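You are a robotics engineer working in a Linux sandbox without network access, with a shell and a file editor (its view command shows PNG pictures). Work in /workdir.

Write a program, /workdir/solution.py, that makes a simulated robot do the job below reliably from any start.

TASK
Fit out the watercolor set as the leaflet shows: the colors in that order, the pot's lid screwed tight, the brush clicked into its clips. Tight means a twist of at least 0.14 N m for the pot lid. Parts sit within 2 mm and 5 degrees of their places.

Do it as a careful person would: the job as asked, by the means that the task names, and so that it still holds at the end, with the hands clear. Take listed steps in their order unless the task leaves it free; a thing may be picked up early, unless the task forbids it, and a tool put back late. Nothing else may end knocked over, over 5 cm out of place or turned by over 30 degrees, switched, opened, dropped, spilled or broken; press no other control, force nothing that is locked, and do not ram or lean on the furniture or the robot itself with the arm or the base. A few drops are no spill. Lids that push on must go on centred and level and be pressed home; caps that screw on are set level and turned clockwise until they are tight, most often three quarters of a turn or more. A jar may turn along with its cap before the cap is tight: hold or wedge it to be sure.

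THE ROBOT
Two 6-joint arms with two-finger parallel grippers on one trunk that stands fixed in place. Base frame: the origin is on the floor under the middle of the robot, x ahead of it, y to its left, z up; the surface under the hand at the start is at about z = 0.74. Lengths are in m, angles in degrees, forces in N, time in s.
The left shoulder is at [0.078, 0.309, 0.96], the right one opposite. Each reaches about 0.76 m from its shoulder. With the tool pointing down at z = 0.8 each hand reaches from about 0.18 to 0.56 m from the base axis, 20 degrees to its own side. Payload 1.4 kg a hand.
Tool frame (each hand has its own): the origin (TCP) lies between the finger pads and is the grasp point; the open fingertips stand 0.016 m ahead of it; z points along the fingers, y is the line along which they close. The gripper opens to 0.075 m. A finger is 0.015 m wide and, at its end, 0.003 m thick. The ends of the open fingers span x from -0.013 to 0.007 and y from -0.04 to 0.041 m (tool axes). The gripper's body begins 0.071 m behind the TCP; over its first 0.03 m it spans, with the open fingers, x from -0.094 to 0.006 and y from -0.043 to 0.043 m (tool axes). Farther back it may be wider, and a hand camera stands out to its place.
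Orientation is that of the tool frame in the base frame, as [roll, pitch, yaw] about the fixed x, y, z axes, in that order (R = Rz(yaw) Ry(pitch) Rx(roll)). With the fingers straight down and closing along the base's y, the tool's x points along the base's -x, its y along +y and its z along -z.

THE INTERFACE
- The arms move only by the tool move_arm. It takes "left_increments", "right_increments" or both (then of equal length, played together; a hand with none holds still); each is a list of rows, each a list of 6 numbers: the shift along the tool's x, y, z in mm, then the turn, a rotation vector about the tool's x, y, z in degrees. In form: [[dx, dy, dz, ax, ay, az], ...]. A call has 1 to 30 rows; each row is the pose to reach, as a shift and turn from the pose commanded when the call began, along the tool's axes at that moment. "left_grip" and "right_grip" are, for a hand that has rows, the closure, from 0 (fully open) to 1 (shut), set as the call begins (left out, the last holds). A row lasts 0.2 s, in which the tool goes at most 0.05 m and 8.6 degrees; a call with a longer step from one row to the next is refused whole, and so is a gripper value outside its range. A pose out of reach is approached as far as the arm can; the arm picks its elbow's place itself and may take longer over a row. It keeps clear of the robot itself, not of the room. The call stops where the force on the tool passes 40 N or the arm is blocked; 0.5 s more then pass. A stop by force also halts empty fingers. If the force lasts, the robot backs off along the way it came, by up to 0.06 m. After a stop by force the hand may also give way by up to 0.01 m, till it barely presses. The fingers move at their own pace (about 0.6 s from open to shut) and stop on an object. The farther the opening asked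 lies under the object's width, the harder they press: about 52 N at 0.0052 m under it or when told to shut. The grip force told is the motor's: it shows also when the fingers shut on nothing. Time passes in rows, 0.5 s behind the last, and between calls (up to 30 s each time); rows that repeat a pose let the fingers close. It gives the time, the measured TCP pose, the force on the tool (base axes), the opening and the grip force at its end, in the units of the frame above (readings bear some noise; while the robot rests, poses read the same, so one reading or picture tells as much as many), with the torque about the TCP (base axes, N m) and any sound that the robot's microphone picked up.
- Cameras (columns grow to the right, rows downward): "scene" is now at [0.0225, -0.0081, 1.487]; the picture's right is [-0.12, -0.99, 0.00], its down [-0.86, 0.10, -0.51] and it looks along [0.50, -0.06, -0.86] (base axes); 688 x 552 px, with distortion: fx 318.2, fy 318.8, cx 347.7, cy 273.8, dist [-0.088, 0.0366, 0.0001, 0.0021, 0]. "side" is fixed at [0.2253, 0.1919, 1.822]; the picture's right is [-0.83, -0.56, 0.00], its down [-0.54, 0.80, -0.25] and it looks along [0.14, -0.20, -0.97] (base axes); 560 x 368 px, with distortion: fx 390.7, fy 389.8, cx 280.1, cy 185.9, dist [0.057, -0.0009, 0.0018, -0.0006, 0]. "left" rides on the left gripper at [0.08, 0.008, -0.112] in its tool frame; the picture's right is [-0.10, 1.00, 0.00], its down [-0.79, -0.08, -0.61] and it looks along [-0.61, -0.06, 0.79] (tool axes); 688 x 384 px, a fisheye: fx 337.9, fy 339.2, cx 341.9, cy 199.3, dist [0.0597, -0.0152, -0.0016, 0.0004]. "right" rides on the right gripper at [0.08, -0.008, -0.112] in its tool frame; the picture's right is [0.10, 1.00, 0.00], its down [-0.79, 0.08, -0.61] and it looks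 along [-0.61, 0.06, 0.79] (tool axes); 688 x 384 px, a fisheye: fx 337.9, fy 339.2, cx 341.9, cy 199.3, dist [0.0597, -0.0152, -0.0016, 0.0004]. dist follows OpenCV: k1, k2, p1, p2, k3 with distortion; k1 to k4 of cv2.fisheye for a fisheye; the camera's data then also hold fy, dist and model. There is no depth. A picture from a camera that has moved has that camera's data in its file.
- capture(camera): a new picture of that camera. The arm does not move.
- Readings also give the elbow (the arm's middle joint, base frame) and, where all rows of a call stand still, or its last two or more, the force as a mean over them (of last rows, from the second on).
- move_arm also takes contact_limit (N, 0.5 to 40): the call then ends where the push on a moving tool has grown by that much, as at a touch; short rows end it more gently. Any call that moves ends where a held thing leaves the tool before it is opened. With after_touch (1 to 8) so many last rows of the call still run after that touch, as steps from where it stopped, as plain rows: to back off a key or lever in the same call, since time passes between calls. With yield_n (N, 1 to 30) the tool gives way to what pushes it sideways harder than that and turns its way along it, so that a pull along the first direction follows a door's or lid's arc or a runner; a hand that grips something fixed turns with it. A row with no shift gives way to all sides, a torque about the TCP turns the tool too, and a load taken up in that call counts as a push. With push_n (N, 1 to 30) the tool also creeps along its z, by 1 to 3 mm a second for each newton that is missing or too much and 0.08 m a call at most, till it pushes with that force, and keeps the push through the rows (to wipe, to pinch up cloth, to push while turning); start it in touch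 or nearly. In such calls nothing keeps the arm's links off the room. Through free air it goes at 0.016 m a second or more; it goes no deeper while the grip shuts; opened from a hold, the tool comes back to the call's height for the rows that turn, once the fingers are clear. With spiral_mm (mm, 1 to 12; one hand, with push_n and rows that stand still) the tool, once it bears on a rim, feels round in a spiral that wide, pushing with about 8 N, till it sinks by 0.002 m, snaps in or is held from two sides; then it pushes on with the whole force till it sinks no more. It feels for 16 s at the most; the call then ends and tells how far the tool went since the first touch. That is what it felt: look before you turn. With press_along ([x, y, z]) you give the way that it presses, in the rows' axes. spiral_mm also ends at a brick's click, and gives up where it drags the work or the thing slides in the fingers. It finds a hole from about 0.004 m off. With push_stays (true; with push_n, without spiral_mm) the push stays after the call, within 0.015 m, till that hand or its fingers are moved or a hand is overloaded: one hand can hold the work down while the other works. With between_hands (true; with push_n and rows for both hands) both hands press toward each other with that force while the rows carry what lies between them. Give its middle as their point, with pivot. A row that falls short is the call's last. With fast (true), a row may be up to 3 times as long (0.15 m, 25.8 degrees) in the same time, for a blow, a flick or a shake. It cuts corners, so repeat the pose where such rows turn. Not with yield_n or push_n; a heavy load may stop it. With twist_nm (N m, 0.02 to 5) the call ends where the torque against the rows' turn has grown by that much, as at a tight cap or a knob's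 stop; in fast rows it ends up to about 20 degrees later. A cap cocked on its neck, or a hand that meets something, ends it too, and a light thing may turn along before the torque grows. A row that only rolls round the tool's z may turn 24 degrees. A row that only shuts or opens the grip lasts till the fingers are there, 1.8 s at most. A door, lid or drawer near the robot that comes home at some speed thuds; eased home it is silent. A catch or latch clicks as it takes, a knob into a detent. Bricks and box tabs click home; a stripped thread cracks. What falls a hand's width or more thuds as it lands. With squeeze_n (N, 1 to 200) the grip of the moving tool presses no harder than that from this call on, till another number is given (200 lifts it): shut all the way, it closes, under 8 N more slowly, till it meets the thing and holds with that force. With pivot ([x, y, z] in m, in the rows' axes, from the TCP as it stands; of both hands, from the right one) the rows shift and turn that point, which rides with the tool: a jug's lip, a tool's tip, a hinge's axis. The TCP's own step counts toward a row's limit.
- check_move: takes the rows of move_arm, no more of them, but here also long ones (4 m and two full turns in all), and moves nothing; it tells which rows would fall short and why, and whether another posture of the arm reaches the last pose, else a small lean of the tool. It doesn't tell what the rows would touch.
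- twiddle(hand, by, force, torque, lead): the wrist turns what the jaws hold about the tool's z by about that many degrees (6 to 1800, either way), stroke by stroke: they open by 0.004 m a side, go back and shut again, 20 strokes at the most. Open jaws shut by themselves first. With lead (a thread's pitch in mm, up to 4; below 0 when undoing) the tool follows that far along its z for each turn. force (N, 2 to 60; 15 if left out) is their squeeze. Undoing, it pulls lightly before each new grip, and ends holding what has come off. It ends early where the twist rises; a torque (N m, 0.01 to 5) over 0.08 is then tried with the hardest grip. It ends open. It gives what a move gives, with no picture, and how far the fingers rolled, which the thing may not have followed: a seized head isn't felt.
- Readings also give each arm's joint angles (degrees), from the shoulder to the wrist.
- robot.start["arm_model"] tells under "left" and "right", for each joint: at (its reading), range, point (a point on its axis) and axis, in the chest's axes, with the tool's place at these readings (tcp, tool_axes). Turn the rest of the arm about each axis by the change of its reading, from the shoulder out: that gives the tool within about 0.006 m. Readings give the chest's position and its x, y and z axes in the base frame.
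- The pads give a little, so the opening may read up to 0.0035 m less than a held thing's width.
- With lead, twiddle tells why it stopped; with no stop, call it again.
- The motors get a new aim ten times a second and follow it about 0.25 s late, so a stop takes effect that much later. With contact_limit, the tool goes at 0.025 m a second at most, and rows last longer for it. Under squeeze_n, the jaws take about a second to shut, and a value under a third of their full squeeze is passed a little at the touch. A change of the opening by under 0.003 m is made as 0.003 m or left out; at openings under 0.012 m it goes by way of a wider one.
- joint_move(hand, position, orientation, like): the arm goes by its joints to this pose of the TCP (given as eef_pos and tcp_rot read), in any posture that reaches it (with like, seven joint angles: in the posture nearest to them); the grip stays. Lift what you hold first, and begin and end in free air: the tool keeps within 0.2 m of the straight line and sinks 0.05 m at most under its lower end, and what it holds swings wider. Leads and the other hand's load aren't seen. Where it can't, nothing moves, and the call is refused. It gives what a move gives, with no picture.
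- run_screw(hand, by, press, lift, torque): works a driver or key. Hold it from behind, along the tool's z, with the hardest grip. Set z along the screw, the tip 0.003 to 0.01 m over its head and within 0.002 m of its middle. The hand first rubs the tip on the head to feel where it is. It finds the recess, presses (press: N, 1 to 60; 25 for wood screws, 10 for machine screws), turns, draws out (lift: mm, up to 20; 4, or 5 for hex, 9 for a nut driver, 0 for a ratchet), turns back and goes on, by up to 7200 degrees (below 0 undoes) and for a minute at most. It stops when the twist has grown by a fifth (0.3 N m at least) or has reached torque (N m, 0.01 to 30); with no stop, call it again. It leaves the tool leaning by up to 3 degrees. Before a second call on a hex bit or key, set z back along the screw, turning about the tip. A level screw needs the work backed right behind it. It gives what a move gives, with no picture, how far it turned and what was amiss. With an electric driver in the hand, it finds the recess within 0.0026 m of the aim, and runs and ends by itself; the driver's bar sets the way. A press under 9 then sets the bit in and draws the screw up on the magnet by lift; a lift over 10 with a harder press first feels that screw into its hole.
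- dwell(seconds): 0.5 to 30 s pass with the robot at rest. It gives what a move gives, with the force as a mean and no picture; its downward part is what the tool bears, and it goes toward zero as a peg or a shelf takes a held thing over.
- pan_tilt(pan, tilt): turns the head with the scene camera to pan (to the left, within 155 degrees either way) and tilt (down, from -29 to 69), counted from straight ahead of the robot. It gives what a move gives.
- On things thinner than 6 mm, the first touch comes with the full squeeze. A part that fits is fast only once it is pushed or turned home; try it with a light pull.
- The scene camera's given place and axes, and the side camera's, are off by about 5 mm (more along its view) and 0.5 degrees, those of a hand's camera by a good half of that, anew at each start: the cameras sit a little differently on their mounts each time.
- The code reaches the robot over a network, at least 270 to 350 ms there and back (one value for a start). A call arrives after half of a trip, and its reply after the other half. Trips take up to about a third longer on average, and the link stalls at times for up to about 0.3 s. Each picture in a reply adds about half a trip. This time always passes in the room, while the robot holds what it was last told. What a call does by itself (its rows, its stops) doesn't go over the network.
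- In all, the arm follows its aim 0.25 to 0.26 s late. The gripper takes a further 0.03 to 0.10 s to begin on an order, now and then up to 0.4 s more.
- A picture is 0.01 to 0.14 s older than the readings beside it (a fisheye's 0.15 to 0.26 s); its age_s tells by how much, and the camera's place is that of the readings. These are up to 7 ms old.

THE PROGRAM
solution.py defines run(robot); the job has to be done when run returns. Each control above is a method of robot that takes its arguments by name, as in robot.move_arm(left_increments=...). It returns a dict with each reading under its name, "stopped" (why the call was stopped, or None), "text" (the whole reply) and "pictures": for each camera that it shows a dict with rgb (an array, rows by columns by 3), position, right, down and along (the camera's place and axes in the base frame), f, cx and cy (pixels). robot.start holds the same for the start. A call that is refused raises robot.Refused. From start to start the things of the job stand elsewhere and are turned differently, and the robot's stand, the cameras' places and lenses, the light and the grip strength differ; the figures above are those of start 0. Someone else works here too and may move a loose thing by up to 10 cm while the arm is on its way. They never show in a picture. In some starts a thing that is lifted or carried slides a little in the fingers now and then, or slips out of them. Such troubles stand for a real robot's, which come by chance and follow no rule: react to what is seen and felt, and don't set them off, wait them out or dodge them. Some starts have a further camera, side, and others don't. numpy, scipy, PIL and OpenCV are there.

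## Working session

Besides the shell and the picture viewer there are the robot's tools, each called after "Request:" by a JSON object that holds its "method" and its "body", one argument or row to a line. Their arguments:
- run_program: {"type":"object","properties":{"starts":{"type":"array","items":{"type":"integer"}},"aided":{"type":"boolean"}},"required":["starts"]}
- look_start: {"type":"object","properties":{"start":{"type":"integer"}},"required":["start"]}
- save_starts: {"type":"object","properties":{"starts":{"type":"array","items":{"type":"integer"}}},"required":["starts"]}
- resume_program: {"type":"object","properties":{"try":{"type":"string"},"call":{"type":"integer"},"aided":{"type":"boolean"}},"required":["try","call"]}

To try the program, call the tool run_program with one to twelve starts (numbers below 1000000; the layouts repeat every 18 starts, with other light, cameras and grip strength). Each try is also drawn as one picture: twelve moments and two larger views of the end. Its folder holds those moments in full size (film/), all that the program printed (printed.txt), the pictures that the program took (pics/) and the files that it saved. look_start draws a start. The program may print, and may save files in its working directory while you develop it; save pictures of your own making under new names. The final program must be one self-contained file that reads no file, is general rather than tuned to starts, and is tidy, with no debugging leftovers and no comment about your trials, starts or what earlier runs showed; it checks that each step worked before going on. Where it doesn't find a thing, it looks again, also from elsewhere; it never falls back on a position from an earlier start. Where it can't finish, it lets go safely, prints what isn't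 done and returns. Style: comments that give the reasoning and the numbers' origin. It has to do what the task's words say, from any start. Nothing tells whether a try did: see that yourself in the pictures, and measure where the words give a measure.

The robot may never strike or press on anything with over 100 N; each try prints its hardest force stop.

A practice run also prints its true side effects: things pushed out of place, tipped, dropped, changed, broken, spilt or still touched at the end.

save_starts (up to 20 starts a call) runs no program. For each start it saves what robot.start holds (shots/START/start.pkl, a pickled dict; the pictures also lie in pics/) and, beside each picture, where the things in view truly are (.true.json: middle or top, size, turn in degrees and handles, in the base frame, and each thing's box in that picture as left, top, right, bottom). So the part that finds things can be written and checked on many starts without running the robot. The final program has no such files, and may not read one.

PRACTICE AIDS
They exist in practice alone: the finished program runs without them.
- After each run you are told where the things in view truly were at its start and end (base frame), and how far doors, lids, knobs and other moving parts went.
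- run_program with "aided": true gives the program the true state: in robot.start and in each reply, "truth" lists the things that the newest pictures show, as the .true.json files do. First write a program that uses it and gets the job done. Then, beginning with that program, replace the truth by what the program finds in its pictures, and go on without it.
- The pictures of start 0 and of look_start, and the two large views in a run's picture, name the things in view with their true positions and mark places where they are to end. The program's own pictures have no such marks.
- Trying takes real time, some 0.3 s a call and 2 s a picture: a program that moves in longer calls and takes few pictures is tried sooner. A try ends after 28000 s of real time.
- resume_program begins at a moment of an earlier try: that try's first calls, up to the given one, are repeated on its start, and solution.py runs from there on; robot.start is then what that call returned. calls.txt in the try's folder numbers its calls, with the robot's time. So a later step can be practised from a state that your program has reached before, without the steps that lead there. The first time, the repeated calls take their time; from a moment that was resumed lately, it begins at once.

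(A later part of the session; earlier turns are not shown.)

```bash
cd /workdir; cat src/p4b_parts.py src/p3b_grasps.py
```

```text
# ----------------------------------------------------------------------------
# The loose parts
# ----------------------------------------------------------------------------

# Tones over those of the table's green, as the hand cameras show them. Gloss makes a cake paler and
# shade makes it deeper, so each cake has the two ends of its range.
WARM = {"yellow": (0.34, 0.6, 0.38, 0.39, 1.55, -0.07), "orange": (0.83, 0.55, 0.0, 0.91, 1.37, -0.5),
        "red": (0.9, -0.16, 0.1, 1.55, -0.14, -0.5), "pink": (0.75, -0.42, 0.34, 0.92, -0.52, 0.2)}
COOL = {"purple": (0.5, -0.73, -0.05, 0.72, -1.06, -0.3), "blue": (0.01, -0.6, 0.03, -0.35, -0.87, -0.3),
        "green": (-0.2, 0.16, 0.0, -0.8, 0.62, -0.8), "brown": (0.48, 0.02, -0.2, 0.68, 0.35, -0.7)}
GREY, BLACK, PALE_BLUE = (0.19, -0.14, 0.0), (0.2, -0.18, -0.75), (0.01, -0.22, 0.0)
TEAL, BOARD, BEECH = (-0.5, -0.11, -0.5), (0.44, 0.13, -0.05), (0.35, 0.17, 0.28)


def tone_match(found, tone, shade=0.7):
    """1 where the tones found are the tone asked for, or in its range, falling to 0. Strong colours
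    vary more, and so do those in shadow, which darkens by about `shade`."""
    pale, deep = np.asarray(tone)[..., :3], np.asarray(tone)[..., -3:]
    share = ((found - pale) * (deep - pale))[..., :2].sum(-1) / (((deep - pale)[..., :2] ** 2).sum(-1) + 1e-9)
    red, yellow, light = np.moveaxis(found - pale - np.clip(share, 0, 1)[..., None] * (deep - pale), -1, 0)
    spread = 0.075 ** 2 + ((pale[..., :2] - GREY[:2]) ** 2).sum(-1) / 16 + (0.08 * np.minimum(light, 0)) ** 2
    return np.exp(-0.5 * ((red ** 2 + yellow ** 2) / spread + (light / np.where(light < 0, shade, 0.45)) ** 2))


def coat(tone, r, z, half=None):
    """Spots of a tone round a wall at the height z, or over a face there if r is negative (mm)."""
    points, out = Shape.ring(r if half else abs(r), half, 7)
    normals = out if r >= 0 else 0 * out + UP * (1 if z > 0 else -1)
    return np.hstack([(points + UP * z) * MM, normals, np.resize(tone, (len(points), 6))])


def leaning(*tilts):
    return np.array([rz(way) @ rx(tilt) @ rz(-way) for tilt in tilts for way in range(0, 360, 45)])


def spun(poses, step, turn_deg=360):
    """The poses, turned about the vertical in steps."""
    return (rz(np.arange(0, turn_deg, step))[:, None] @ poses).reshape(-1, 4, 4)


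class Part:
    """A loose thing. T is its pose, or None while it isn't known. paint lists spots with their normals
    and tones, its own colour first. lying lists the ways it may lie, each as poses and their odds."""

    def __init__(self, name, shape, paint, lying, grasps, spin_deg, squeeze=30):
        self.name, self.shape, self.paint, self.lying = name, shape, np.vstack(paint), lying
        self.grasps, self.symmetries, self.squeeze = grasps, rz(np.arange(0, 360, spin_deg)), squeeze
        self.resting = np.concatenate([poses for poses, _ in lying if np.abs(poses[0, 2, :3]).max() > 0.999])
        self.corners = np.vstack([solid.corners for solid in shape.solids])
        self.middle = (self.corners.min(0) + self.corners.max(0)) / 2
        self.radius = np.linalg.norm(self.corners - self.middle, axis=1).max()
        self.round = spin_deg < 180
        self.rivals = []            # parts that differ from it in colour alone
        self.T = None
        self.last_seen = None       # where it was when it was last seen or held
        self.missed_at = []         # where it was looked for in vain
        self.setbacks = 0           # how often handling it has gone wrong
        self.seat = None            # its pose in the block's frame, once it is in its place

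    @property
    def centre(self):
        return apply(self.T, self.middle)

    def colouring(self, poses, picture):
        """For each of many poses, how well the picture has the part's colours where they belong."""
        seen = inv(picture.T) @ poses
        points, normals, tone = self.paint[:, :3], self.paint[:, 3:6], self.paint[:, 6:]
        facing = np.clip((unit(inv(seen)[:, None, :3, 3] - points) * normals).sum(-1), 0, 1)
        pixels = picture.pixels(apply(seen, points))
        facing = facing * picture.shows(pixels) * sample(picture.open_view, pixels)
        # What lies right under the hand is in its shadow, up to seven times darker.
        shade = np.interp(np.linalg.norm(seen[:, None, :3, 3], axis=-1), (0.18, 0.25), (2.0, 0.7))
        match, own = tone_match(picture.tones_at(pixels), tone, shade), (tone == tone[0]).all(1)
        return np.sqrt(np.prod([(weight * match).sum(-1) / (weight.sum(-1) + 0.3) for weight in (facing, facing * own)], 0))

    def fit(self, T, pictures, prior=None, **options):
        """A Fit, with its merit by edges and colours: about 0.6 and more if the part is there."""
        fit = Fit(self.shape, T, pictures, prior or loosely(T, 10, 20), **options)
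        colours = np.array([[part.colouring(fit.T[None], p)[0] for p in pictures] for part in [self, *self.rivals]])
        colours = colours[0] * (1 if colours[0].sum() >= colours.sum(1).max() else 0.25)
        fit.merit = np.sqrt(fit.support * np.mean(colours))
        fit.last_merit = np.sqrt(fit.hits[-1][0] / (fit.hits[-1][1] + 3) * colours[-1])
        return fit

    def score(self, poses, pictures):
        return sum(self.colouring(poses, picture) + 2 * likeness(self.shape, poses, picture, 1.5, 3) for picture in pictures)

    def refine(self, poses, pictures, **options):
        """The best fit near any of the poses. Those that score best are shaken up, less each round,
        and the best of all is fitted."""
        size = np.r_[np.maximum(np.ptp(self.corners, axis=0) / 6, 3 * MM), rad([4, 4, 4])]
        chance = np.random.default_rng(0)
        for scale in (1, 0.7, 0.45, 0.25):
            tries = np.resize(poses, (max(400, 3 * len(poses)), 4, 4))
            shakes = from_twist(chance.normal(size=(len(tries), 6)) * size * scale)
            poses = np.concatenate([poses, tries @ about(self.middle, shakes)])
            poses = poses[np.argsort(-self.score(poses, pictures[:3]))[:25]]
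        return self.fit(poses[0], pictures, radii=(5, 4, 3, 2, 2), **options)

    def search(self, spot, pictures, ground, **options):
        """The best fit of the part in any way that it may lie near a spot."""
        levels = np.unique(ground.under(spot + grid(*[(-self.radius, 0, self.radius)] * 2, [0]), 0).round(3))
        levels = levels[levels < TABLE + 0.04] if levels[0] < TABLE + 0.04 else np.array([TABLE])
        levels = np.r_[levels, TABLE + RESTS_TOP * MM] if self.shape is BRUSH else levels
        best = None
        for poses, odds in self.lying:
            if best is not None and best.merit > 0.8 * odds:
                break
            poses = poses @ shift(-self.middle)
            poses = shifts(spot * (1, 1, 0) - apply(poses, self.corners)[..., 2].min(1)[:, None] * UP) @ poses
            fit = self.refine((shifts(levels[:, None] * UP)[:, None] @ poses).reshape(-1, 4, 4), pictures, **options)
            fit.merit *= odds
            best = fit if best is None or fit.merit > best.merit else best
        return best

    def fit_within(self, T, frame, doubt, pictures, **options):
        """A fit near T, which is in doubt by so much along and about the axes of a frame."""
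        carried = adjoint(inv(frame) @ T)
        return self.fit(T, pictures, (T, carried.T @ np.diag(doubt ** -2.0) @ carried), radii=(4, 3, 2, 2), **options)

    def levelled(self, fit, pictures, ground, **options):
        """The fit, or one with the part flat if that is about as good: a small part's tilt shows poorly,
        and on even ground it can hardly have any."""
        flat = self.flat(fit.T)
        poses = shifts(grid(*[np.arange(-3, 3.1, 1.5) * MM] * 3)) @ flat
        T = poses[self.score(poses, pictures[:3]).argmax()]
        level = self.fit_within(T, shift(apply(T, self.middle)), sigmas(5, (0.1, 0.1, 5)), pictures, **options)
        even = np.ptp(ground.under(apply(flat, footprint(self)), 3 * MM)) < MM
        return level if level.support > fit.support - (0.15 if even else 0.05) else fit

    def between_pads(self, hand, held, picture):
        """The fit of the part that a hand held at `held`. The pads keep it square, but it may slide and
        swing between them. One picture tells that poorly, so it counts only where it fits far better."""
        best = self.fit_within(hand @ held, hand, sigmas((1, 0.4, 1), 0.5), [picture], wobble=STEADY)
        x, z = grid(*[np.arange(-6, 6.1, 1.0) * MM] * 2).T
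        for most, enough, margin in ((0, 0.72, 0.07), (12, 0.55, 0.15), (32, 0.38, 0.22)):
            swings = np.arange(-most, most + 1, 4)
            if best.support < enough:
                poses = hand @ shifts(np.c_[x, 0 * x, z])[:, None] @ about((0, 0, 0.012), ry(swings)) @ held
                odds = self.score(poses.reshape(-1, 4, 4), [picture]) - np.repeat(x * x + z * z, len(swings)) / (20 * MM) ** 2
                fit = self.fit_within(poses.reshape(-1, 4, 4)[odds.argmax()], hand,
                                      sigmas((1, 0.4, 1), (0.5, 2 if most else 0.5, 0.5)), [picture], wobble=STEADY)
                best = fit if fit.support > best.support + margin and fit.merit > best.merit else best
        return best

    def spun_like(self, T, other):
        """Of the poses that look like T, the one that is spun most like the other."""
        R = inv(T) @ other
        spin = np.degrees(np.arctan2(R[1, 0] - R[0, 1], R[0, 0] + R[1, 1]))
        return T @ rz(spin if self.round else 180 * round(spin / 180))

    def flat(self, T):
        """The pose tipped onto the nearest face. A round part on its side is spun till its y is level."""
        if self.round and abs(T[2, 2]) < 0.7:
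            T = T @ rz(np.degrees(np.arctan2(T[2, 1], T[2, 0])))
        k = np.abs(T[2, :3]).argmax()
        upright = T[:3, k] * np.sign(T[2, k])
        tip = unit(np.cross(upright, UP)) * rad(angle_between(upright, UP))
        return about(apply(T, self.middle), from_twist(np.r_[0, 0, 0, tip])) @ T

    def squared(self, T):
        """A fitted pose without its noise: a tilt that moves no corner by more than 1.5 mm is taken out."""
        flat = self.flat(T)
        T = self.spun_like(T, flat)
        return flat if np.abs(apply(flat, self.corners) - apply(T, self.corners))[:, 2].max() < 1.5 * MM else T

    def lies(self, T, ground):
        """Notes where the part is. A fit may be a few millimetres low, but the part isn't in the table."""
        T = self.squared(T)
        corners = apply(T, self.corners)
        floor = min(ground.under(corners, 0).min(), TABLE + BLOCK_FLOOR * MM)
        self.T, self.seat = raised(T, max(floor - corners[:, 2].min(), 0)), None
        self.last_seen = self.centre


FLAT = np.eye(4)[None]
POT_LYING = [(FLAT, 1), (spun(rx(90), 10), 1), (leaning(15), 1), (rx([180]), 0.8)]


def make_rack():
    return Part("rack", RACK, [coat(GREY, r, 12, (52, 18)) for r in (-2, -12)],
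                [(spun(FLAT, 10, 180), 1), (spun(leaning(13), 10, 180), 1)], RACK_GRASPS, 180)


def make_cake(colour, tone):
    half = (9.2, 14.6)
    paint = [coat(tone, -3, 13.3, half), coat(tone, -7, 13.3, half), coat(tone, 0, 10.8, half),
             coat(GREY, 0, 4, half), coat(GREY, -4, 0, half)]
    lying = [(spun(FLAT, 12, 180), 1), (spun(leaning(17), 15, 180), 1), (spun(leaning(33), 15, 180), 1),
             (spun(ry(90), 12), 1), (spun(rx(90), 12), 0.9), (spun(rx(180), 12, 180), 0.85)]
    return Part(colour + " cake", CAKE, paint, lying, CAKE_GRASPS, 180)


def make_pot():
    paint = [coat(PALE_BLUE, r, z) for r, z in ((19, 6), (19, 18), (19, 30), (-15, 45), (-8, 45), (-12, 0))]
    return Part("pot", POT, paint, POT_LYING, POT_GRASPS, 10)


def make_lid():
    paint = [coat(BLACK, r, z) for r, z in ((21.5, 6), (-18, 12), (-8, 12), (-18, 0))]
    return Part("lid", LID, paint, [(FLAT, 1), (leaning(15), 1)], LID_GRASPS, 10)


def make_jar():
    paint = [coat(BLACK, r, LID_DOWN + z) for r, z in ((21.5, 6), (-18, 12), (-8, 12))]
    paint += [coat(PALE_BLUE, r, z) for r, z in ((19, 8), (19, 18), (-12, 0))]
    return Part("closed pot", JAR, paint, POT_LYING, JAR_GRASPS, 10, 200)


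def make_dish():
    paint = [coat(GREY, r, z) for r, z in ((22, 9), (-20, 16), (-8, 10))]
    return Part("dish", DISH, paint, [(FLAT, 1), (leaning(15), 1)], DISH_GRASPS, 10)


def make_brush():
    paint = [coat(TEAL, 4, z) for z in range(-45, 46, 10)] + [coat(GREY, 3, z) for z in (55, 63)]
    return Part("brush", BRUSH, paint, [(spun(rx(90), 5), 1)], BRUSH_GRASPS, 10, 200)


def table_green(pictures):
    """The table's tones in one camera's pictures: the greenest large share of what they show."""
    spots = grid(np.arange(0.25, 0.65, 0.01), np.arange(-0.4, 0.4, 0.01), [TABLE])
    found = np.vstack([tones(sample(p.smooth, p.project(spots[p.worth(spots) > 0.3]))) for p in pictures])
    return np.median(found[found[:, 0] < np.percentile(found[:, 0], 30)], 0)


def plan_view(pictures, level):
    """The tones of the terrain's cells, from the pictures that show each best; NaN where none does."""
    spots = grid(Terrain.XS, Terrain.YS, [level])
    total, weights = np.zeros((len(spots), 3)), np.zeros(len(spots))
    for picture in pictures:
        near = np.flatnonzero(np.linalg.norm(spots - picture.T[:3, 3], axis=1) < 0.5)
        weight = picture.worth(spots[near]) ** 4
        total[near] += weight[:, None] * picture.tones_at(picture.project(spots[near]))
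        weights[near] += weight
    return (total / np.where(weights > 0.15 ** 4, weights, np.nan)[:, None]).reshape(len(Terrain.XS), -1, 3)


def peaks(image, width, count):
    """The spots on the table where an image over the terrain's cells, blurred by width, is strongest."""
    image = cv2.GaussianBlur(np.nan_to_num(image).astype(np.float32), (0, 0), width / Terrain.CELL)
    i, j = np.nonzero((image == cv2.dilate(image, np.ones((13, 13), np.uint8))) & (image > 0.03))
    best = np.argsort(-image[i, j])[:count]
    return np.c_[Terrain.XS[i[best]], Terrain.YS[j[best]], 0 * best + TABLE]


def opened(mask, size):
    """The mask without whatever is narrower than size."""
    cells = int(size / Terrain.CELL) | 1
    return cv2.morphologyEx(mask.astype(np.uint8), cv2.MORPH_OPEN, cv2.getStructuringElement(cv2.MORPH_ELLIPSE, (cells, cells)))


def table_top(plan):
    """The cells of the table's top, which is convex."""
    green = opened(tone_match(plan * (1, 1, 0.3), np.zeros(3)) > 0.7, 24 * MM)
    _, patches, stats, _ = cv2.connectedComponentsWithStats(green)
    large = np.isin(patches, 1 + np.flatnonzero(stats[1:, cv2.CC_STAT_AREA] * Terrain.CELL ** 2 > 0.005))
    return cv2.fillConvexPoly(np.zeros_like(green), cv2.convexHull(cv2.findNonZero(large.astype(np.uint8))), 1) > 0


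def boards_in(plan, free):
    """The brown boards, 8 mm thick, that lie on the free cells."""
    brown = opened(free & (tone_match(plan * (1, 1, 0.3), BOARD) > 0.5), 26 * MM)
    count, patches, stats, _ = cv2.connectedComponentsWithStats(brown)
    boards = []
    for k in 1 + np.flatnonzero(stats[1:, cv2.CC_STAT_AREA] * Terrain.CELL ** 2 > 0.012):
        (j, i), size, angle = cv2.minAreaRect(cv2.findNonZero((patches == k).astype(np.uint8)))
        T = shift(Terrain.XS[0] + i * Terrain.CELL, Terrain.YS[0] + j * Terrain.CELL, TABLE) @ rz(-angle)
        y, x = (np.array(size) + 1.5) * Terrain.CELL / MM / 2
        boards.append((T, [box((-x, x), (-y, y), (0, 8))]))
    return boards


def locate(parts, pictures, ground, free):
    """Looks on the free cells for those of the parts whose place isn't known: first where their colours
    show, then at anything unexplained, and last on top of the other parts."""
    if not pictures:
        return
    plan = np.where(free[..., None], plan_view(pictures, TABLE + 0.017), np.nan)
    odd = 1 - np.max([tone_match(plan * (1, 1, 0.6), tone) for tone in (np.zeros(3), BOARD, BEECH)], 0)
    for by_colour, on_others in ((True, False), (False, False), (True, True)):
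        for part in parts:
            if part.T is not None:
                continue
            known = [other for other in parts if other.T is not None]
            taken = Terrain()
            for other in [] if on_others else known:
                taken.add(other.T, other.shape.solids)
            signs = odd * (taken.grown_by(8 * MM) < TABLE + MM) * (tone_match(plan, part.paint[0, 6:]) if by_colour else 1)
            best, odds = None, 0
            for spot in peaks(signs, min(part.radius / 3, 10 * MM), 5):
                worth = np.array([picture.worth(spot[None] + 0.015 * UP)[0] for picture in pictures])
                views = [pictures[i] for i in np.argsort(-worth)[:5] if worth[i] >= 0.25 * worth.max()]
                fit = part.search(spot, views, ground, wobble=sigmas(1.5, 0.3))
                fit = part.levelled(fit, views, ground, wobble=sigmas(1.5, 0.3))
                centre = apply(fit.T, part.middle)
                if fit.merit < 0.45 or any(other.shape.solids[0].holds(apply(inv(other.T), centre)) for other in known):
                    continue
                # A spot where a closer look has failed to show the part is tried last.
                trust = fit.merit * 0.75 ** sum(np.linalg.norm(centre - place) < 0.02 for place in part.missed_at)
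                best, odds = (fit, trust) if trust > odds else (best, odds)
                if odds > 0.66:
                    break
            note("locate", part.name, best and best.merit, best and best.T[:3, 3] / MM)
            if best is not None:
                part.lies(best.T, ground)
class Grasp:
    """A way to hold a part: the hand's pose in the part's frame, the width between the pads, how far
    down the part they reach, how far the fingers open to each side to take it and to let go (all mm),
    and how much less it is liked than the best."""

    def __init__(self, hand, width, bite, slack, cost):
        self.hand, self.width, self.bite, self.cost = hand, width * MM, bite * MM, cost
        self.wide, self.loose = (width + 2 * np.array(slack)) * MM


def pinches(top, face, width, bite, slack=(7, 4), cost=0.0):
    """Grasps that close along the y of the frame `face` and reach bite under the point top of the part
    (mm), with the hand leaning about that y by any angle at which it clears a flat table."""
    x, z = grid(np.arange(-30, 7.1, 0.5), np.arange(-16, 15.9, 0.45)).T
    pad = np.c_[x, 0 * x, z][x >= np.interp(-z, -FINGER[:, 0], FINGER[:, 1])]
    grasps = []
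    for lean in (-42, -30, -20, -10, 0, 8, 16, 24, 30, 36, 41, 45, 49, 52):
        R = ry(-lean) @ DOWN
        points = apply(R, pad)
        lowest = points[:, 2].min()
        middle = points[points[:, 2] < lowest + min(bite, 10), 0].mean()
        hand = shift(np.array(top) * MM) @ face @ shift(-middle * MM, 0, (-bite - lowest) * MM) @ R
        grasps.append(Grasp(hand, width, bite, slack, cost))
    return grasps


def by_flank_or_foot(height):
    """Grasps for a pot that has fallen over."""
    flanks = [pinches((19 * side, 0, height), ry(90 * side), 38, 26, cost=1) for side in (-1, 1)]
    return flanks[0] + flanks[1] + pinches((0, 0, 0), ry(180), 38, 26, cost=2)


# The bites leave the fingertips about 2 mm over the rim of the hollow that the part goes into.
# Cakes in a rack are 6 mm apart, so fingers that go between them bite less and hardly open.
CAKE_GRASPS = (pinches((0, 0, 14), rz(0), 30, 7.5) + pinches((0, 0, 14), rz(90), 19, 6.5, (7, 1), 2.5)
               + pinches((0, 0, 14), rz(90), 19, 6.5, (2, 1), 4)
               + [grasp for top, face, width in (((9.5, 0, 7), ry(90), 30), ((-9.5, 0, 7), ry(-90), 30),
                                                 ((0, 15, 7), rz(90) @ ry(90), 19), ((0, -15, 7), rz(90) @ ry(-90), 19),
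                                                 ((0, 0, 0), ry(180), 30))
                  for grasp in pinches(top, face, width, 11, cost=4)])
# A rack is taken across its width, or from inside its end cells.
RACK_GRASPS = ([grasp for x in (0, -20, 20, -40, 40) for grasp in pinches((x, 0, 13), rz(0), 38, 6.5, cost=abs(x) / 15)]
               + pinches((0, 0, 13), rz(90), 53.4, 4.8, (6, 3), 3))
POT_GRASPS = pinches((0, 0, 46), rz(0), 38, 26, (9, 4)) + by_flank_or_foot(25)
LID_GRASPS = pinches((0, 0, 13), rz(0), 43, 10)
TURNING_GRASPS = pinches((0, 0, 13), rz(0), 43, 12, (9, 9))
JAR_TOP_GRASPS = pinches((0, 0, LID_DOWN + 13), rz(0), 43, 13)
JAR_GRASPS = JAR_TOP_GRASPS + by_flank_or_foot(18)
# The wrists can't bend far enough for the hands to face each other, so for tightening the lid's hand leans.
JAR_LEANING_GRASPS = [grasp for grasp in JAR_TOP_GRASPS if angle_between(grasp.hand[:3, 2], -UP) > 29]
DISH_GRASPS = pinches((0, 0, 19), rz(0), 48, 11)
# The brush is taken between its rests, which is also between the clips.
BRUSH_GRASPS = [grasp for side in (-1, 1) for grasp in pinches((5 * side, 0, 5), ry(90 * side), 10, 8.5)]
```

```bash
cd /workdir; cat src/p7_terrain.py src/p7b_plan.py src/pB_job.py
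```

```text
# ----------------------------------------------------------------------------
# What is in the way
# ----------------------------------------------------------------------------

TALLEST = 0.06      # the pot on a board, and 6 mm to spare


def hand_points(opening, side):
    """Points on the fingertips, and points on the rest of the gripper and its camera."""
    tips, body = [], []
    for z in (15.85, 13, 10, 6, 2, -3, -9, -16, -25, -37, -50, -62):
        back, thickness = (np.interp(-z, -FINGER[:, 0], FINGER[:, k]) for k in (1, 2))
        half = opening / MM / 2 + np.array([0, thickness])
        across = np.linspace(back, 7, 5 if z > -20 else 7)
        (tips if z > -20 else body).append(grid(across, np.r_[half, -half], [z]))
    body.append(grid(np.linspace(-94, 6, 7), np.linspace(-56, 56, 8), [-71, -101]))
    body.append(grid([-80, -44, -8], [-36, 0, 36], [-135, -170]))
    body.append(np.array([88, 8 * side, -122]) + apply(ry(-37.7), grid(*[[-14, 0, 14]] * 3)))
    body.append(grid([20, 40, 60], [0], [-125]))
    return np.vstack(tips) * MM, np.vstack(body) * MM


class Terrain:
    """The height of whatever stands on each spot of the table."""

    CELL = 2 * MM
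    XS, YS = np.arange(0.0, 1.0, CELL), np.arange(-0.8, 0.8, CELL)

    def __init__(self, heights=None):
        self.heights = np.full((len(self.XS), len(self.YS)), TABLE, np.float32) if heights is None else heights.copy()
        self.grown = {}

    def cells(self, points):
        return (points[..., :2] - (self.XS[0], self.YS[0])) / self.CELL

    def add(self, T, solids):
        for solid in solids:
            corners = apply(T, solid.corners)
            mask = np.zeros(self.heights.shape, np.uint8)
            cv2.fillConvexPoly(mask, cv2.convexHull(np.round(self.cells(corners)[:, ::-1] * 8).astype(np.int32)), 1, shift=3)
            self.heights[mask > 0] = np.maximum(self.heights[mask > 0], corners[:, 2].max())
        self.grown = {}
        return self

    def grown_by(self, margin):
        """The greatest height within margin of each cell."""
        size = 2 * int(round(margin / self.CELL)) + 1
        if size not in self.grown:
            self.grown[size] = cv2.dilate(self.heights, cv2.getStructuringElement(cv2.MORPH_ELLIPSE, (size, size)))
        return self.grown[size]

    def under(self, points, margin):
        i, j = np.moveaxis(np.round(self.cells(np.nan_to_num(points))).astype(int), -1, 0)
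        return self.grown_by(margin)[np.clip(i, 0, len(self.XS) - 1), np.clip(j, 0, len(self.YS) - 1)]

    def clearance(self, poses, points, margin):
        """How high the points, carried by each pose, stay over everything within margin."""
        placed = apply(poses, points)
        return (placed[..., 2] - self.under(placed, margin)).min(-1)


def furnishings(picture):
    """The leaflet, the wall and the shirts: large patches in the head's picture that are neither green
    nor wood. Seen from above and the front, each such patch covers the thing's foot."""
    terrain = Terrain()
    spots = grid(Terrain.XS, Terrain.YS, [TABLE])
    plan = tones(sample(picture.smooth, picture.project(spots))).reshape(len(Terrain.XS), -1, 3)
    plan = plan - np.median(plan[plan[..., 0] < np.percentile(plan[..., 0], 10)], 0)
    yellow = (plan[..., 0] > 0.15) & (plan[..., 1] > 0.5)
    green = cv2.morphologyEx((plan[..., 0] < 0.07).astype(np.uint8), cv2.MORPH_OPEN, np.ones((15, 15), np.uint8))
    _, patches, stats, _ = cv2.connectedComponentsWithStats(green * (plan[..., 2] > -0.9))
    large = np.isin(patches, 1 + np.flatnonzero(stats[1:, cv2.CC_STAT_AREA] > 0.1 * stats[1:, cv2.CC_STAT_AREA].max()))
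    top = cv2.fillConvexPoly(np.zeros_like(green), cv2.convexHull(cv2.findNonZero(large.astype(np.uint8))), 1)
    pale = (plan[..., 0] > 0.08) & (plan[..., 1] < 0.02) & (Terrain.XS[:, None] > 0.55) & (top > 0)
    for mask, height in ((yellow, 0.07), (pale, 0.35)):
        thick = cv2.morphologyEx(mask.astype(np.uint8), cv2.MORPH_OPEN, np.ones((3, 3), np.uint8))
        outlines, _ = cv2.findContours(thick, cv2.RETR_EXTERNAL, cv2.CHAIN_APPROX_SIMPLE)
        filled = cv2.drawContours(np.zeros_like(thick), outlines, -1, 1, -1)
        filled = cv2.morphologyEx(filled, cv2.MORPH_CLOSE, np.ones((9, 9), np.uint8))
        large = cv2.morphologyEx(filled, cv2.MORPH_OPEN, cv2.getStructuringElement(cv2.MORPH_ELLIPSE, (31, 31)))
        terrain.heights[large > 0] = TABLE + height
    return terrain


def clear_of_robot(poses, points):
    """How far the points stay from the robot's own platform, mast and shoulders."""
    x, y, z = np.moveaxis(apply(poses, points), -1, 0)
    return np.min([np.maximum(x - 0.17, z - 0.86), np.hypot(x, y) - 0.09, np.hypot(x - 0.06, np.abs(y) - 0.3) - 0.07], 0).min(-1)


def rise(arm, T, height):
    """Joint angles that lift the hand from T by a height, or by as much of it as the arm can.
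    Where it is at the end of a joint, it draws in toward its foot or away from it as it rises."""
    inward = unit((arm.kin.foot - T[:3, 3]) * (1, 1, 0))
    share = np.linspace(0, 1, 5)[:, None]
    for part, draw in grid((1, 0.6, 0.3), (0, 0.3, -0.3, 0.7, -0.7)):
        q = arm.joints_for(shifts(part * height * (share * UP + draw * share ** 2 * inward)) @ T)
        if arm.kin.room(q).min() > min(0, arm.kin.room(q[0]) - 1):
            return q
    return q[:1]


def route(arm, goal, terrain, load=None, height=12 * MM):
    """A path of joint angles from where the arm is to a pose, lifted as far as it takes to keep
    the hand and its load that height over everything on the way."""
    if arm.kin.room(arm.joints_for(goal)) < -4:
        raise Trouble("that is out of the %s arm's reach" % arm.name)
    points = np.vstack([*hand_points(arm.opening, arm.side), *([] if load is None else [load])])
    ends = np.array([arm.hand, goal])
    allowed = np.minimum(terrain.clearance(ends, points, 8 * MM) - MM, height)
    share, best = np.linspace(0, 1, 41)[:, None], (-np.inf, None)
    # Where lifting the ends isn't enough, the shoulder leans back in between.
    for lean, lift in grid((0, 8, 18), (0, 0.015, 0.03, 0.045, 0.06, 0.08, 0.11, 0.15)):
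        up, down = (rise(arm, T, max(ends[:, 2, 3].min() + lift - T[2, 3], 0)) for T in ends)
        up[0] = arm.q
        across = up[-1] + share * (down[-1] - up[-1]) - np.sin(np.pi * share) * rad([0, lean, 0, 0, 0, 0])
        poses = arm.hand_at(across)
        placed = apply(poses, points)
        # Close to either end the hand may be as low as it is there.
        away = np.array([np.linalg.norm(placed - placed[end], axis=-1).max(-1) for end in (0, -1)])
        needed = np.minimum(height, (allowed[:, None] + np.maximum(away - 4 * MM, 0)).min(0))
        short = max((needed - terrain.clearance(poses, points, 8 * MM)).max(), 0)
        # Things may have been moved since they were seen, so a long way leads over the tallest of them.
        far = np.linalg.norm((poses[:, None] - ends)[..., :2, 3], axis=-1).min(1) > 0.05
        low = max(TABLE + TALLEST - placed[far, :, 2].min(initial=1), 0)
        if short < 0.7 * height and clear_of_robot(poses, points).min() > -0.01 and arm.kin.room(across).min() > -7:
            best = max(best, (-short - 0.05 * low, np.vstack([up[1:], across[4:-1:4], down[::-1]])), key=lambda way: way[0])
        if best[0] == 0:
            break
    if best[1] is None:
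        raise Trouble("the %s arm has no way there" % arm.name)
    return best[1]
# ----------------------------------------------------------------------------
# Choosing the arm, the grasp and the way
# ----------------------------------------------------------------------------

def approach(hand):
    """The way in which a hand comes to a part: from above, square to the line on which it closes."""
    return unit(UP - hand[..., :3, 1] * hand[..., 2, 1, None])


def effort(arm, hands, opening, terrain, give=0.0):
    """How awkward each of many poses of the hand is, with these fingers; infinite if it can't be had.
    The fingertips may dip into the terrain by `give`."""
    cost = np.full(len(hands), np.inf)
    able = np.flatnonzero((hands[:, 2, 2] < -0.45) & (np.abs(hands[:, 2, 1]) < 0.65))
    room = np.min([arm.kin.room(arm.joints_for(shifts(approach(hands[able]) * height) @ hands[able]))
                   for height in (0, 0.04)], 0)
    able, room = able[room > 2], room[room > 2]
    hands = hands[able]
    tips, body = hand_points(opening, arm.side)
    lifted = raised(hands, give)
    free = (terrain.clearance(lifted, tips, 2 * MM) > 0.5 * MM) & (terrain.clearance(hands, body, 4 * MM) > 3 * MM)
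    free &= clear_of_robot(hands, body) > 0.01
    cramped = (terrain.clearance(lifted, tips, 6 * MM) < 0.5 * MM) + 2.0 * (terrain.clearance(hands, body, 14 * MM) < 10 * MM)
    # The camera sees the fingertips' surroundings best from steeply above.
    grazing = angle_between(hands[:, :3, :3] @ (arm.lens[:3, 3] - (0, 0, 0.012)), UP)
    awkward = ((np.maximum(grazing - 30, 0) / 30) ** 2 + (angle_between(hands[:, :3, 2], -UP) / 45) ** 2
               + (hands[:, 2, 1] / 0.3) ** 2 + (np.maximum(15 - room, 0) / 8) ** 2 + cramped)
    cost[able[free]] = awkward[free]
    return cost


def efforts(arms, part, grasps, poses, terrain, placing):
    """The effort for each arm, grasp, pose of the part and symmetry."""
    looks = (poses[:, None] @ part.symmetries).reshape(-1, 4, 4)
    costs = [[effort(arm, looks @ grasp.hand, grasp.loose if placing else grasp.wide, terrain, 2 * MM * placing)
              for grasp in grasps] for arm in arms]
    return np.reshape(costs, (len(arms), len(grasps), len(poses), -1))


class Transfer:
    """An arm takes a part, which lies at `start` as the grasp sees it, and sets it down at `end`.
    `last` tells whether that is the goal; `held` is the part's pose in the hand's frame."""

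    def __init__(self, part, arm, grasp, start, end, last, cost):
        self.part, self.arm, self.grasp, self.start, self.end = part, arm, grasp, start, end
        self.last, self.cost = last, cost
        self.held = inv(grasp.hand)


NO_STOPS = np.zeros((0, 4, 4))


def first_transfer(arms, part, grasps, stops, goal, terrain):
    """The first transfer on the cheapest way from where the part lies to the goal, with up to three of
    the stops on the way for a new grasp. None if there is no way. Fitting a part in wants an easy
    posture most, taking it less, and setting it down on the table least."""
    starts, ends = np.concatenate([part.T[None], stops]), np.concatenate([stops, goal[None]])
    taking = 0.6 * efforts(arms, part, grasps, starts, terrain, False)
    placing = efforts(arms, part, grasps, ends, terrain, True) + np.reshape([grasp.cost for grasp in grasps], (-1, 1, 1))
    placing[:, :, :-1] *= 0.3
    # Each setback shuffles the costs more, so that what has failed isn't tried over and over.
    chance = np.random.default_rng(part.setbacks)
    for costs in (taking[:, :, :1], placing[:, :, -1:]):
        costs += 0.6 * part.setbacks * chance.random((len(arms), len(grasps), 1, 1))
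    to_go = np.r_[np.full(len(stops), np.inf), 0]
    for _ in range(3):
        onward = (placing.min(-1) + to_go).min(-1)
        to_go[:-1] = 2.5 + (taking[:, :, 1:].min(-1) + onward[..., None]).min((0, 1))
    total = taking[:, :, :1].min(-1) + placing.min(-1) + to_go
    a, g, k = np.unravel_index(total.argmin(), total.shape)
    if np.isinf(total.min()):
        return None
    return Transfer(part, arms[a], grasps[g], part.T @ part.symmetries[taking[a, g, 0].argmin()],
                    ends[k] @ part.symmetries[placing[a, g, k].argmin()], k == len(stops), total.min())


def footprint(part):
    """Points that fill the part's bounding box, about 8 mm apart."""
    low, high = part.corners.min(0), part.corners.max(0)
    return grid(*[np.linspace(a, b, int((b - a) / (8 * MM)) + 2) for a, b in zip(low, high)])


def free_places(part, ways, terrain, top, count):
    """Up to count poses in which the part lies in one of the ways on a flat, free spot of the table or
    of a board, 15 mm from anything else and from any edge. Those near the table's middle go first."""
    ways = ways @ shift(-part.middle)
    ways = shifts(-apply(ways, part.corners)[..., 2].min(1)[:, None] * UP) @ ways
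    spots = grid(np.arange(0.24, 0.62, 0.025), np.arange(-0.35, 0.36, 0.025), [0])
    poses = (shifts(spots)[:, None] @ ways).reshape(-1, 4, 4)
    points = apply(poses, footprint(part))
    high = terrain.under(points, 15 * MM).max(1)
    low = -Terrain(-terrain.heights * top).under(points, 15 * MM).max(1)
    poses = (shifts(high[:, None] * UP) @ poses)[(high - low < MM) & (high < TABLE + 0.01)]
    far = np.linalg.norm(poses[:, :2, 3] - (0.38, 0), axis=1) + np.random.default_rng(0).uniform(0, 0.3, len(poses))
    return poses[np.argsort(far)[:count]]


def pulling(arm, part, terrain, top):
    """How to draw a part that lies too far off toward an arm with the shut fingertips on its top: how
    near that brings it, the hand's pose and the pull. None if the arm can't."""
    corners = apply(part.T, part.corners)
    # A long part is drawn by its nearer end, so that it swings round to point at the arm.
    spots = apply(part.T, part.middle + np.outer((-1, 1), np.maximum(np.ptp(part.corners, axis=0) / 2 - 0.028, 0)))
    spot = np.r_[min(spots, key=lambda p: np.linalg.norm(p - arm.kin.foot))[:2], corners[:, 2].max()]
    yaw, pitch, roll = grid(heading(spot - arm.kin.foot) + np.arange(-30, 31, 10), np.arange(20, 69, 3), np.arange(-105, 106, 15)).T
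    hands = hand_pose((0, 0, 0), yaw, pitch, roll)
    tips, body = hand_points(0, arm.side)
    placed = apply(hands, tips)
    hands[:, :3, 3] = spot - placed[np.arange(len(hands)), placed[..., 2].argmin(1)]
    hands = hands[(arm.kin.room(arm.joints_for(hands)) > 0) & (terrain.clearance(hands, body, 4 * MM) > 4 * MM)]
    edge = Terrain(np.where(top, terrain.heights, 1))
    best = None
    for way, length in grid(np.arange(0, 360, 15), (0.03, 0.05, 0.07, 0.1, 0.13)) if len(hands) else []:
        pull = rz(way)[:3, 0] * length
        left = max(np.linalg.norm((spot + pull - arm.kin.foot)[:2]), 0.57) + 0.1 * length
        steps = shifts(np.linspace(0.2, 1, 5)[:, None] * pull)
        if best is not None and left >= best[0]:
            continue
        if edge.under(apply(steps @ part.T, footprint(part)), 4 * MM).max() > corners[:, 2].min() + 4 * MM:
            continue
        room = np.minimum(arm.kin.room(arm.joints_for(hands)), arm.kin.room(arm.joints_for(steps[-1] @ hands)))
        clear = np.min([terrain.clearance(step @ hands, body, 4 * MM) for step in np.r_[FLAT, steps]], 0)
        ease = np.minimum(room, (clear - 4 * MM) / MM)
        if ease.max() > 0:
            best = left, hands[ease.argmax()], pull
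    return best
# ----------------------------------------------------------------------------
# The job
# ----------------------------------------------------------------------------

class Job(Fitter):
    PATIENCE = 7000     # seconds after which nothing more is tried; the job takes about 1500

    def __init__(self, robot):
        super().__init__(robot)
        self.racks = [make_rack(), make_rack()]
        self.rows = [[make_cake(*colour) for colour in row.items()] for row in (WARM, COOL)]
        self.pot, self.lid, self.jar, self.dish, self.brush = make_pot(), make_lid(), make_jar(), make_dish(), make_brush()
        self.parts = [*self.racks, *self.rows[0], *self.rows[1], self.pot, self.lid, self.dish, self.brush]
        for cake in self.rows[0] + self.rows[1]:
            cake.rivals = [other for other in self.rows[0] + self.rows[1] if other is not cake]
        self.tight = self.clicked = False

    def plan(self, part, goal):
        """The next transfer toward the goal: straight there if that is easy, else by way of a free spot."""
        terrain, stops, move = self.terrain(part), NO_STOPS, None
        if np.isinf(efforts(self.arms, part, part.grasps, part.T[None], terrain, False).min()):
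            return None
        for ways, count, easy in ((part.resting, 0, 5), (part.lying[0][0], 60, np.inf), (part.resting, 150, np.inf)):
            stops = np.concatenate([stops, free_places(part, ways, terrain, self.top, count)]) if count else stops
            move = first_transfer(self.arms, part, part.grasps, stops, goal, terrain)
            if move is not None and move.cost < easy:
                break
        return move

    def attempt(self, step, done, count, part):
        """Repeats a step on a part till it is done, making ready anew after any trouble."""
        for _ in range(count):
            if done() or max(arm.clock for arm in self.arms) > self.PATIENCE:
                break
            try:
                self.recover()
                step()
            except Trouble as trouble:
                part.setbacks += 1
                note("TROUBLE", trouble)
        return done()

    def advance(self, part, goal):
        """Brings a part a step nearer to a goal. On the last step it is left in the hand, and the
        transfer is returned."""
        if part.T is None:
            self.find(part)
        move = self.plan(part, goal)
        if move is None:
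            return self.drag(part)
        note("PLAN", part.name, move.arm.name, "w %.0f lean %.0f %.0f cost %.1f" % (move.grasp.width / MM, angle_between((move.start @ move.grasp.hand)[:3, 2], -UP),
             angle_between((move.end @ move.grasp.hand)[:3, 2], -UP), move.cost), "last" if move.last else move.end[:3, 3] / MM)
        self.take(move)
        return move if move.last else self.lay(move)

    def intruder(self, part, goal):
        """A loose part that lies where another is to go."""
        for other in self.parts:
            if other is not part and other.T is not None and other.seat is None:
                if Terrain().add(other.T, other.shape.solids).under(apply(goal, footprint(part)), 0).max() > goal[2, 3]:
                    return other

    def install(self, part, seat, fit_in):
        """Gets a part into its seat (block's frame)."""
        def step():
            other = self.intruder(part, self.block @ seat)
            if other is not None:
                move = self.advance(other, free_places(other, other.resting, self.terrain(), self.top, 1)[0])
                return move and self.lay(move)
            move = self.advance(part, self.block @ seat)
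            if move is not None:
                fit_in(move, seat)
                self.check(part, seat, move.arm)
                part.setbacks += part.seat is None

        mark(self, part.name)
        return self.attempt(step, lambda: part.seat is not None, 12, part)

    def screw_on(self, seat):
        """Puts the pot in its seat, the lid on the pot, and runs the lid down its thread."""
        pot, lid = self.pot, self.lid

        def down():
            return lid.seat is not None and lid.seat[2, 3] < (BLOCK_FLOOR + LID_DOWN + 2) * MM

        for force in (12, 16, 20):
            if not (self.install(pot, seat, self.insert) and self.install(lid, raised(pot.seat, LID_SET * MM), self.cap)):
                return
            mark(self, "run_down")
            self.attempt(lambda: self.run_down(lid, force), lambda: lid.seat is None or down(), 2, lid)
            if down():
                self.parts = [self.jar if part is pot else part for part in self.parts if part is not lid]
                self.jar.T, self.jar.seat = pot.T, pot.seat
                return

    def close_pot(self, seat):
        """Leaves the pot in its seat with its lid screwed tight."""
        jar = self.jar

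        def step():
            if self.install(jar, seat, self.insert):
                mark(self, "tighten")
                move = first_transfer(self.arms, jar, JAR_LEANING_GRASPS, NO_STOPS, jar.T, self.terrain(jar))
                if move is None:
                    raise Trouble("no hand can lift the pot by its lid")
                self.take(move)
                try:
                    self.tighten(move)
                except Trouble as trouble:
                    if self.load.arm.astray:
                        raise
                    note("TROUBLE", trouble)
                self.insert(move, seat)
                self.check(jar, seat, move.arm)

        if jar not in self.parts:
            self.screw_on(seat)
        if jar in self.parts:
            self.attempt(step, lambda: self.tight, 4, jar)
            self.install(jar, seat, self.insert)

    def fit_out(self):
        """The leaflet's steps: racks, warm cakes, cool cakes, pot, lid, dish, brush. What is done is passed over."""
        def hollow(centre):
            return shift(np.r_[centre, BLOCK_FLOOR] * MM)

        # Either rack fits either pocket.
        for rack, centre in zip(self.racks, POCKETS):
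            self.install(rack, hollow(centre), self.insert)
        for rack, row in zip(self.racks, self.rows):
            for cake, x in zip(row, CELLS):
                if rack.seat is not None:
                    self.install(cake, rack.seat @ shift(x * MM, 0, RACK_FLOOR * MM), self.insert)
        self.close_pot(hollow(POT_RECESS))
        self.install(self.dish, hollow(DISH_RECESS), self.insert)
        if not self.clicked:
            self.brush.seat = None
        self.install(self.brush, shift(np.array(BRUSH_PLACE) * MM) @ ry(-90), self.clip)

    def review(self):
        """Looks the whole set over once more. A cake that sits right shows that its rack does."""
        self.recover()
        mark(self, "review")
        seated = [part for part in self.parts if part.seat is not None and part not in self.racks]
        spots = np.array([self.block[:3, 3]] + [part.centre for part in seated])
        arm = min(self.arms, key=lambda arm: np.linalg.norm(self.block[:3, 3] - arm.kin.foot))
        pictures = [self.set_by_block(picture) for picture in self.survey(arm, spots, 4)]
        for part in seated:
            self.judge(part, part.seat, sorted(pictures, key=lambda picture: picture.worth(part.centre[None])[0])[-3:])

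    def undone(self):
        """What is left of the job."""
        left = ["the %s isn't in its place" % part.name for part in self.parts if part.seat is None]
        return left + ["the lid isn't tight"] * (not self.tight) + ["the brush hasn't clicked in"] * (not self.clicked)

    def finish(self):
        """Sets down whatever is held, and takes the hands away."""
        for _ in range(4):
            try:
                self.recover()
                return self.park()
            except Trouble:
                continue


def run(robot):
    job = Job(robot)
    try:
        job.explore()
        for _ in range(3):
            job.fit_out()
            try:
                job.review()
            except Trouble as trouble:
                note("TROUBLE", trouble)
                continue
            if not job.undone():
                break
    except Trouble as trouble:
        print("Stopped:", trouble)
    finally:
        job.finish()
    print("Not done: " + "; ".join(job.undone()) if job.undone() else "The set is fitted out.")
```

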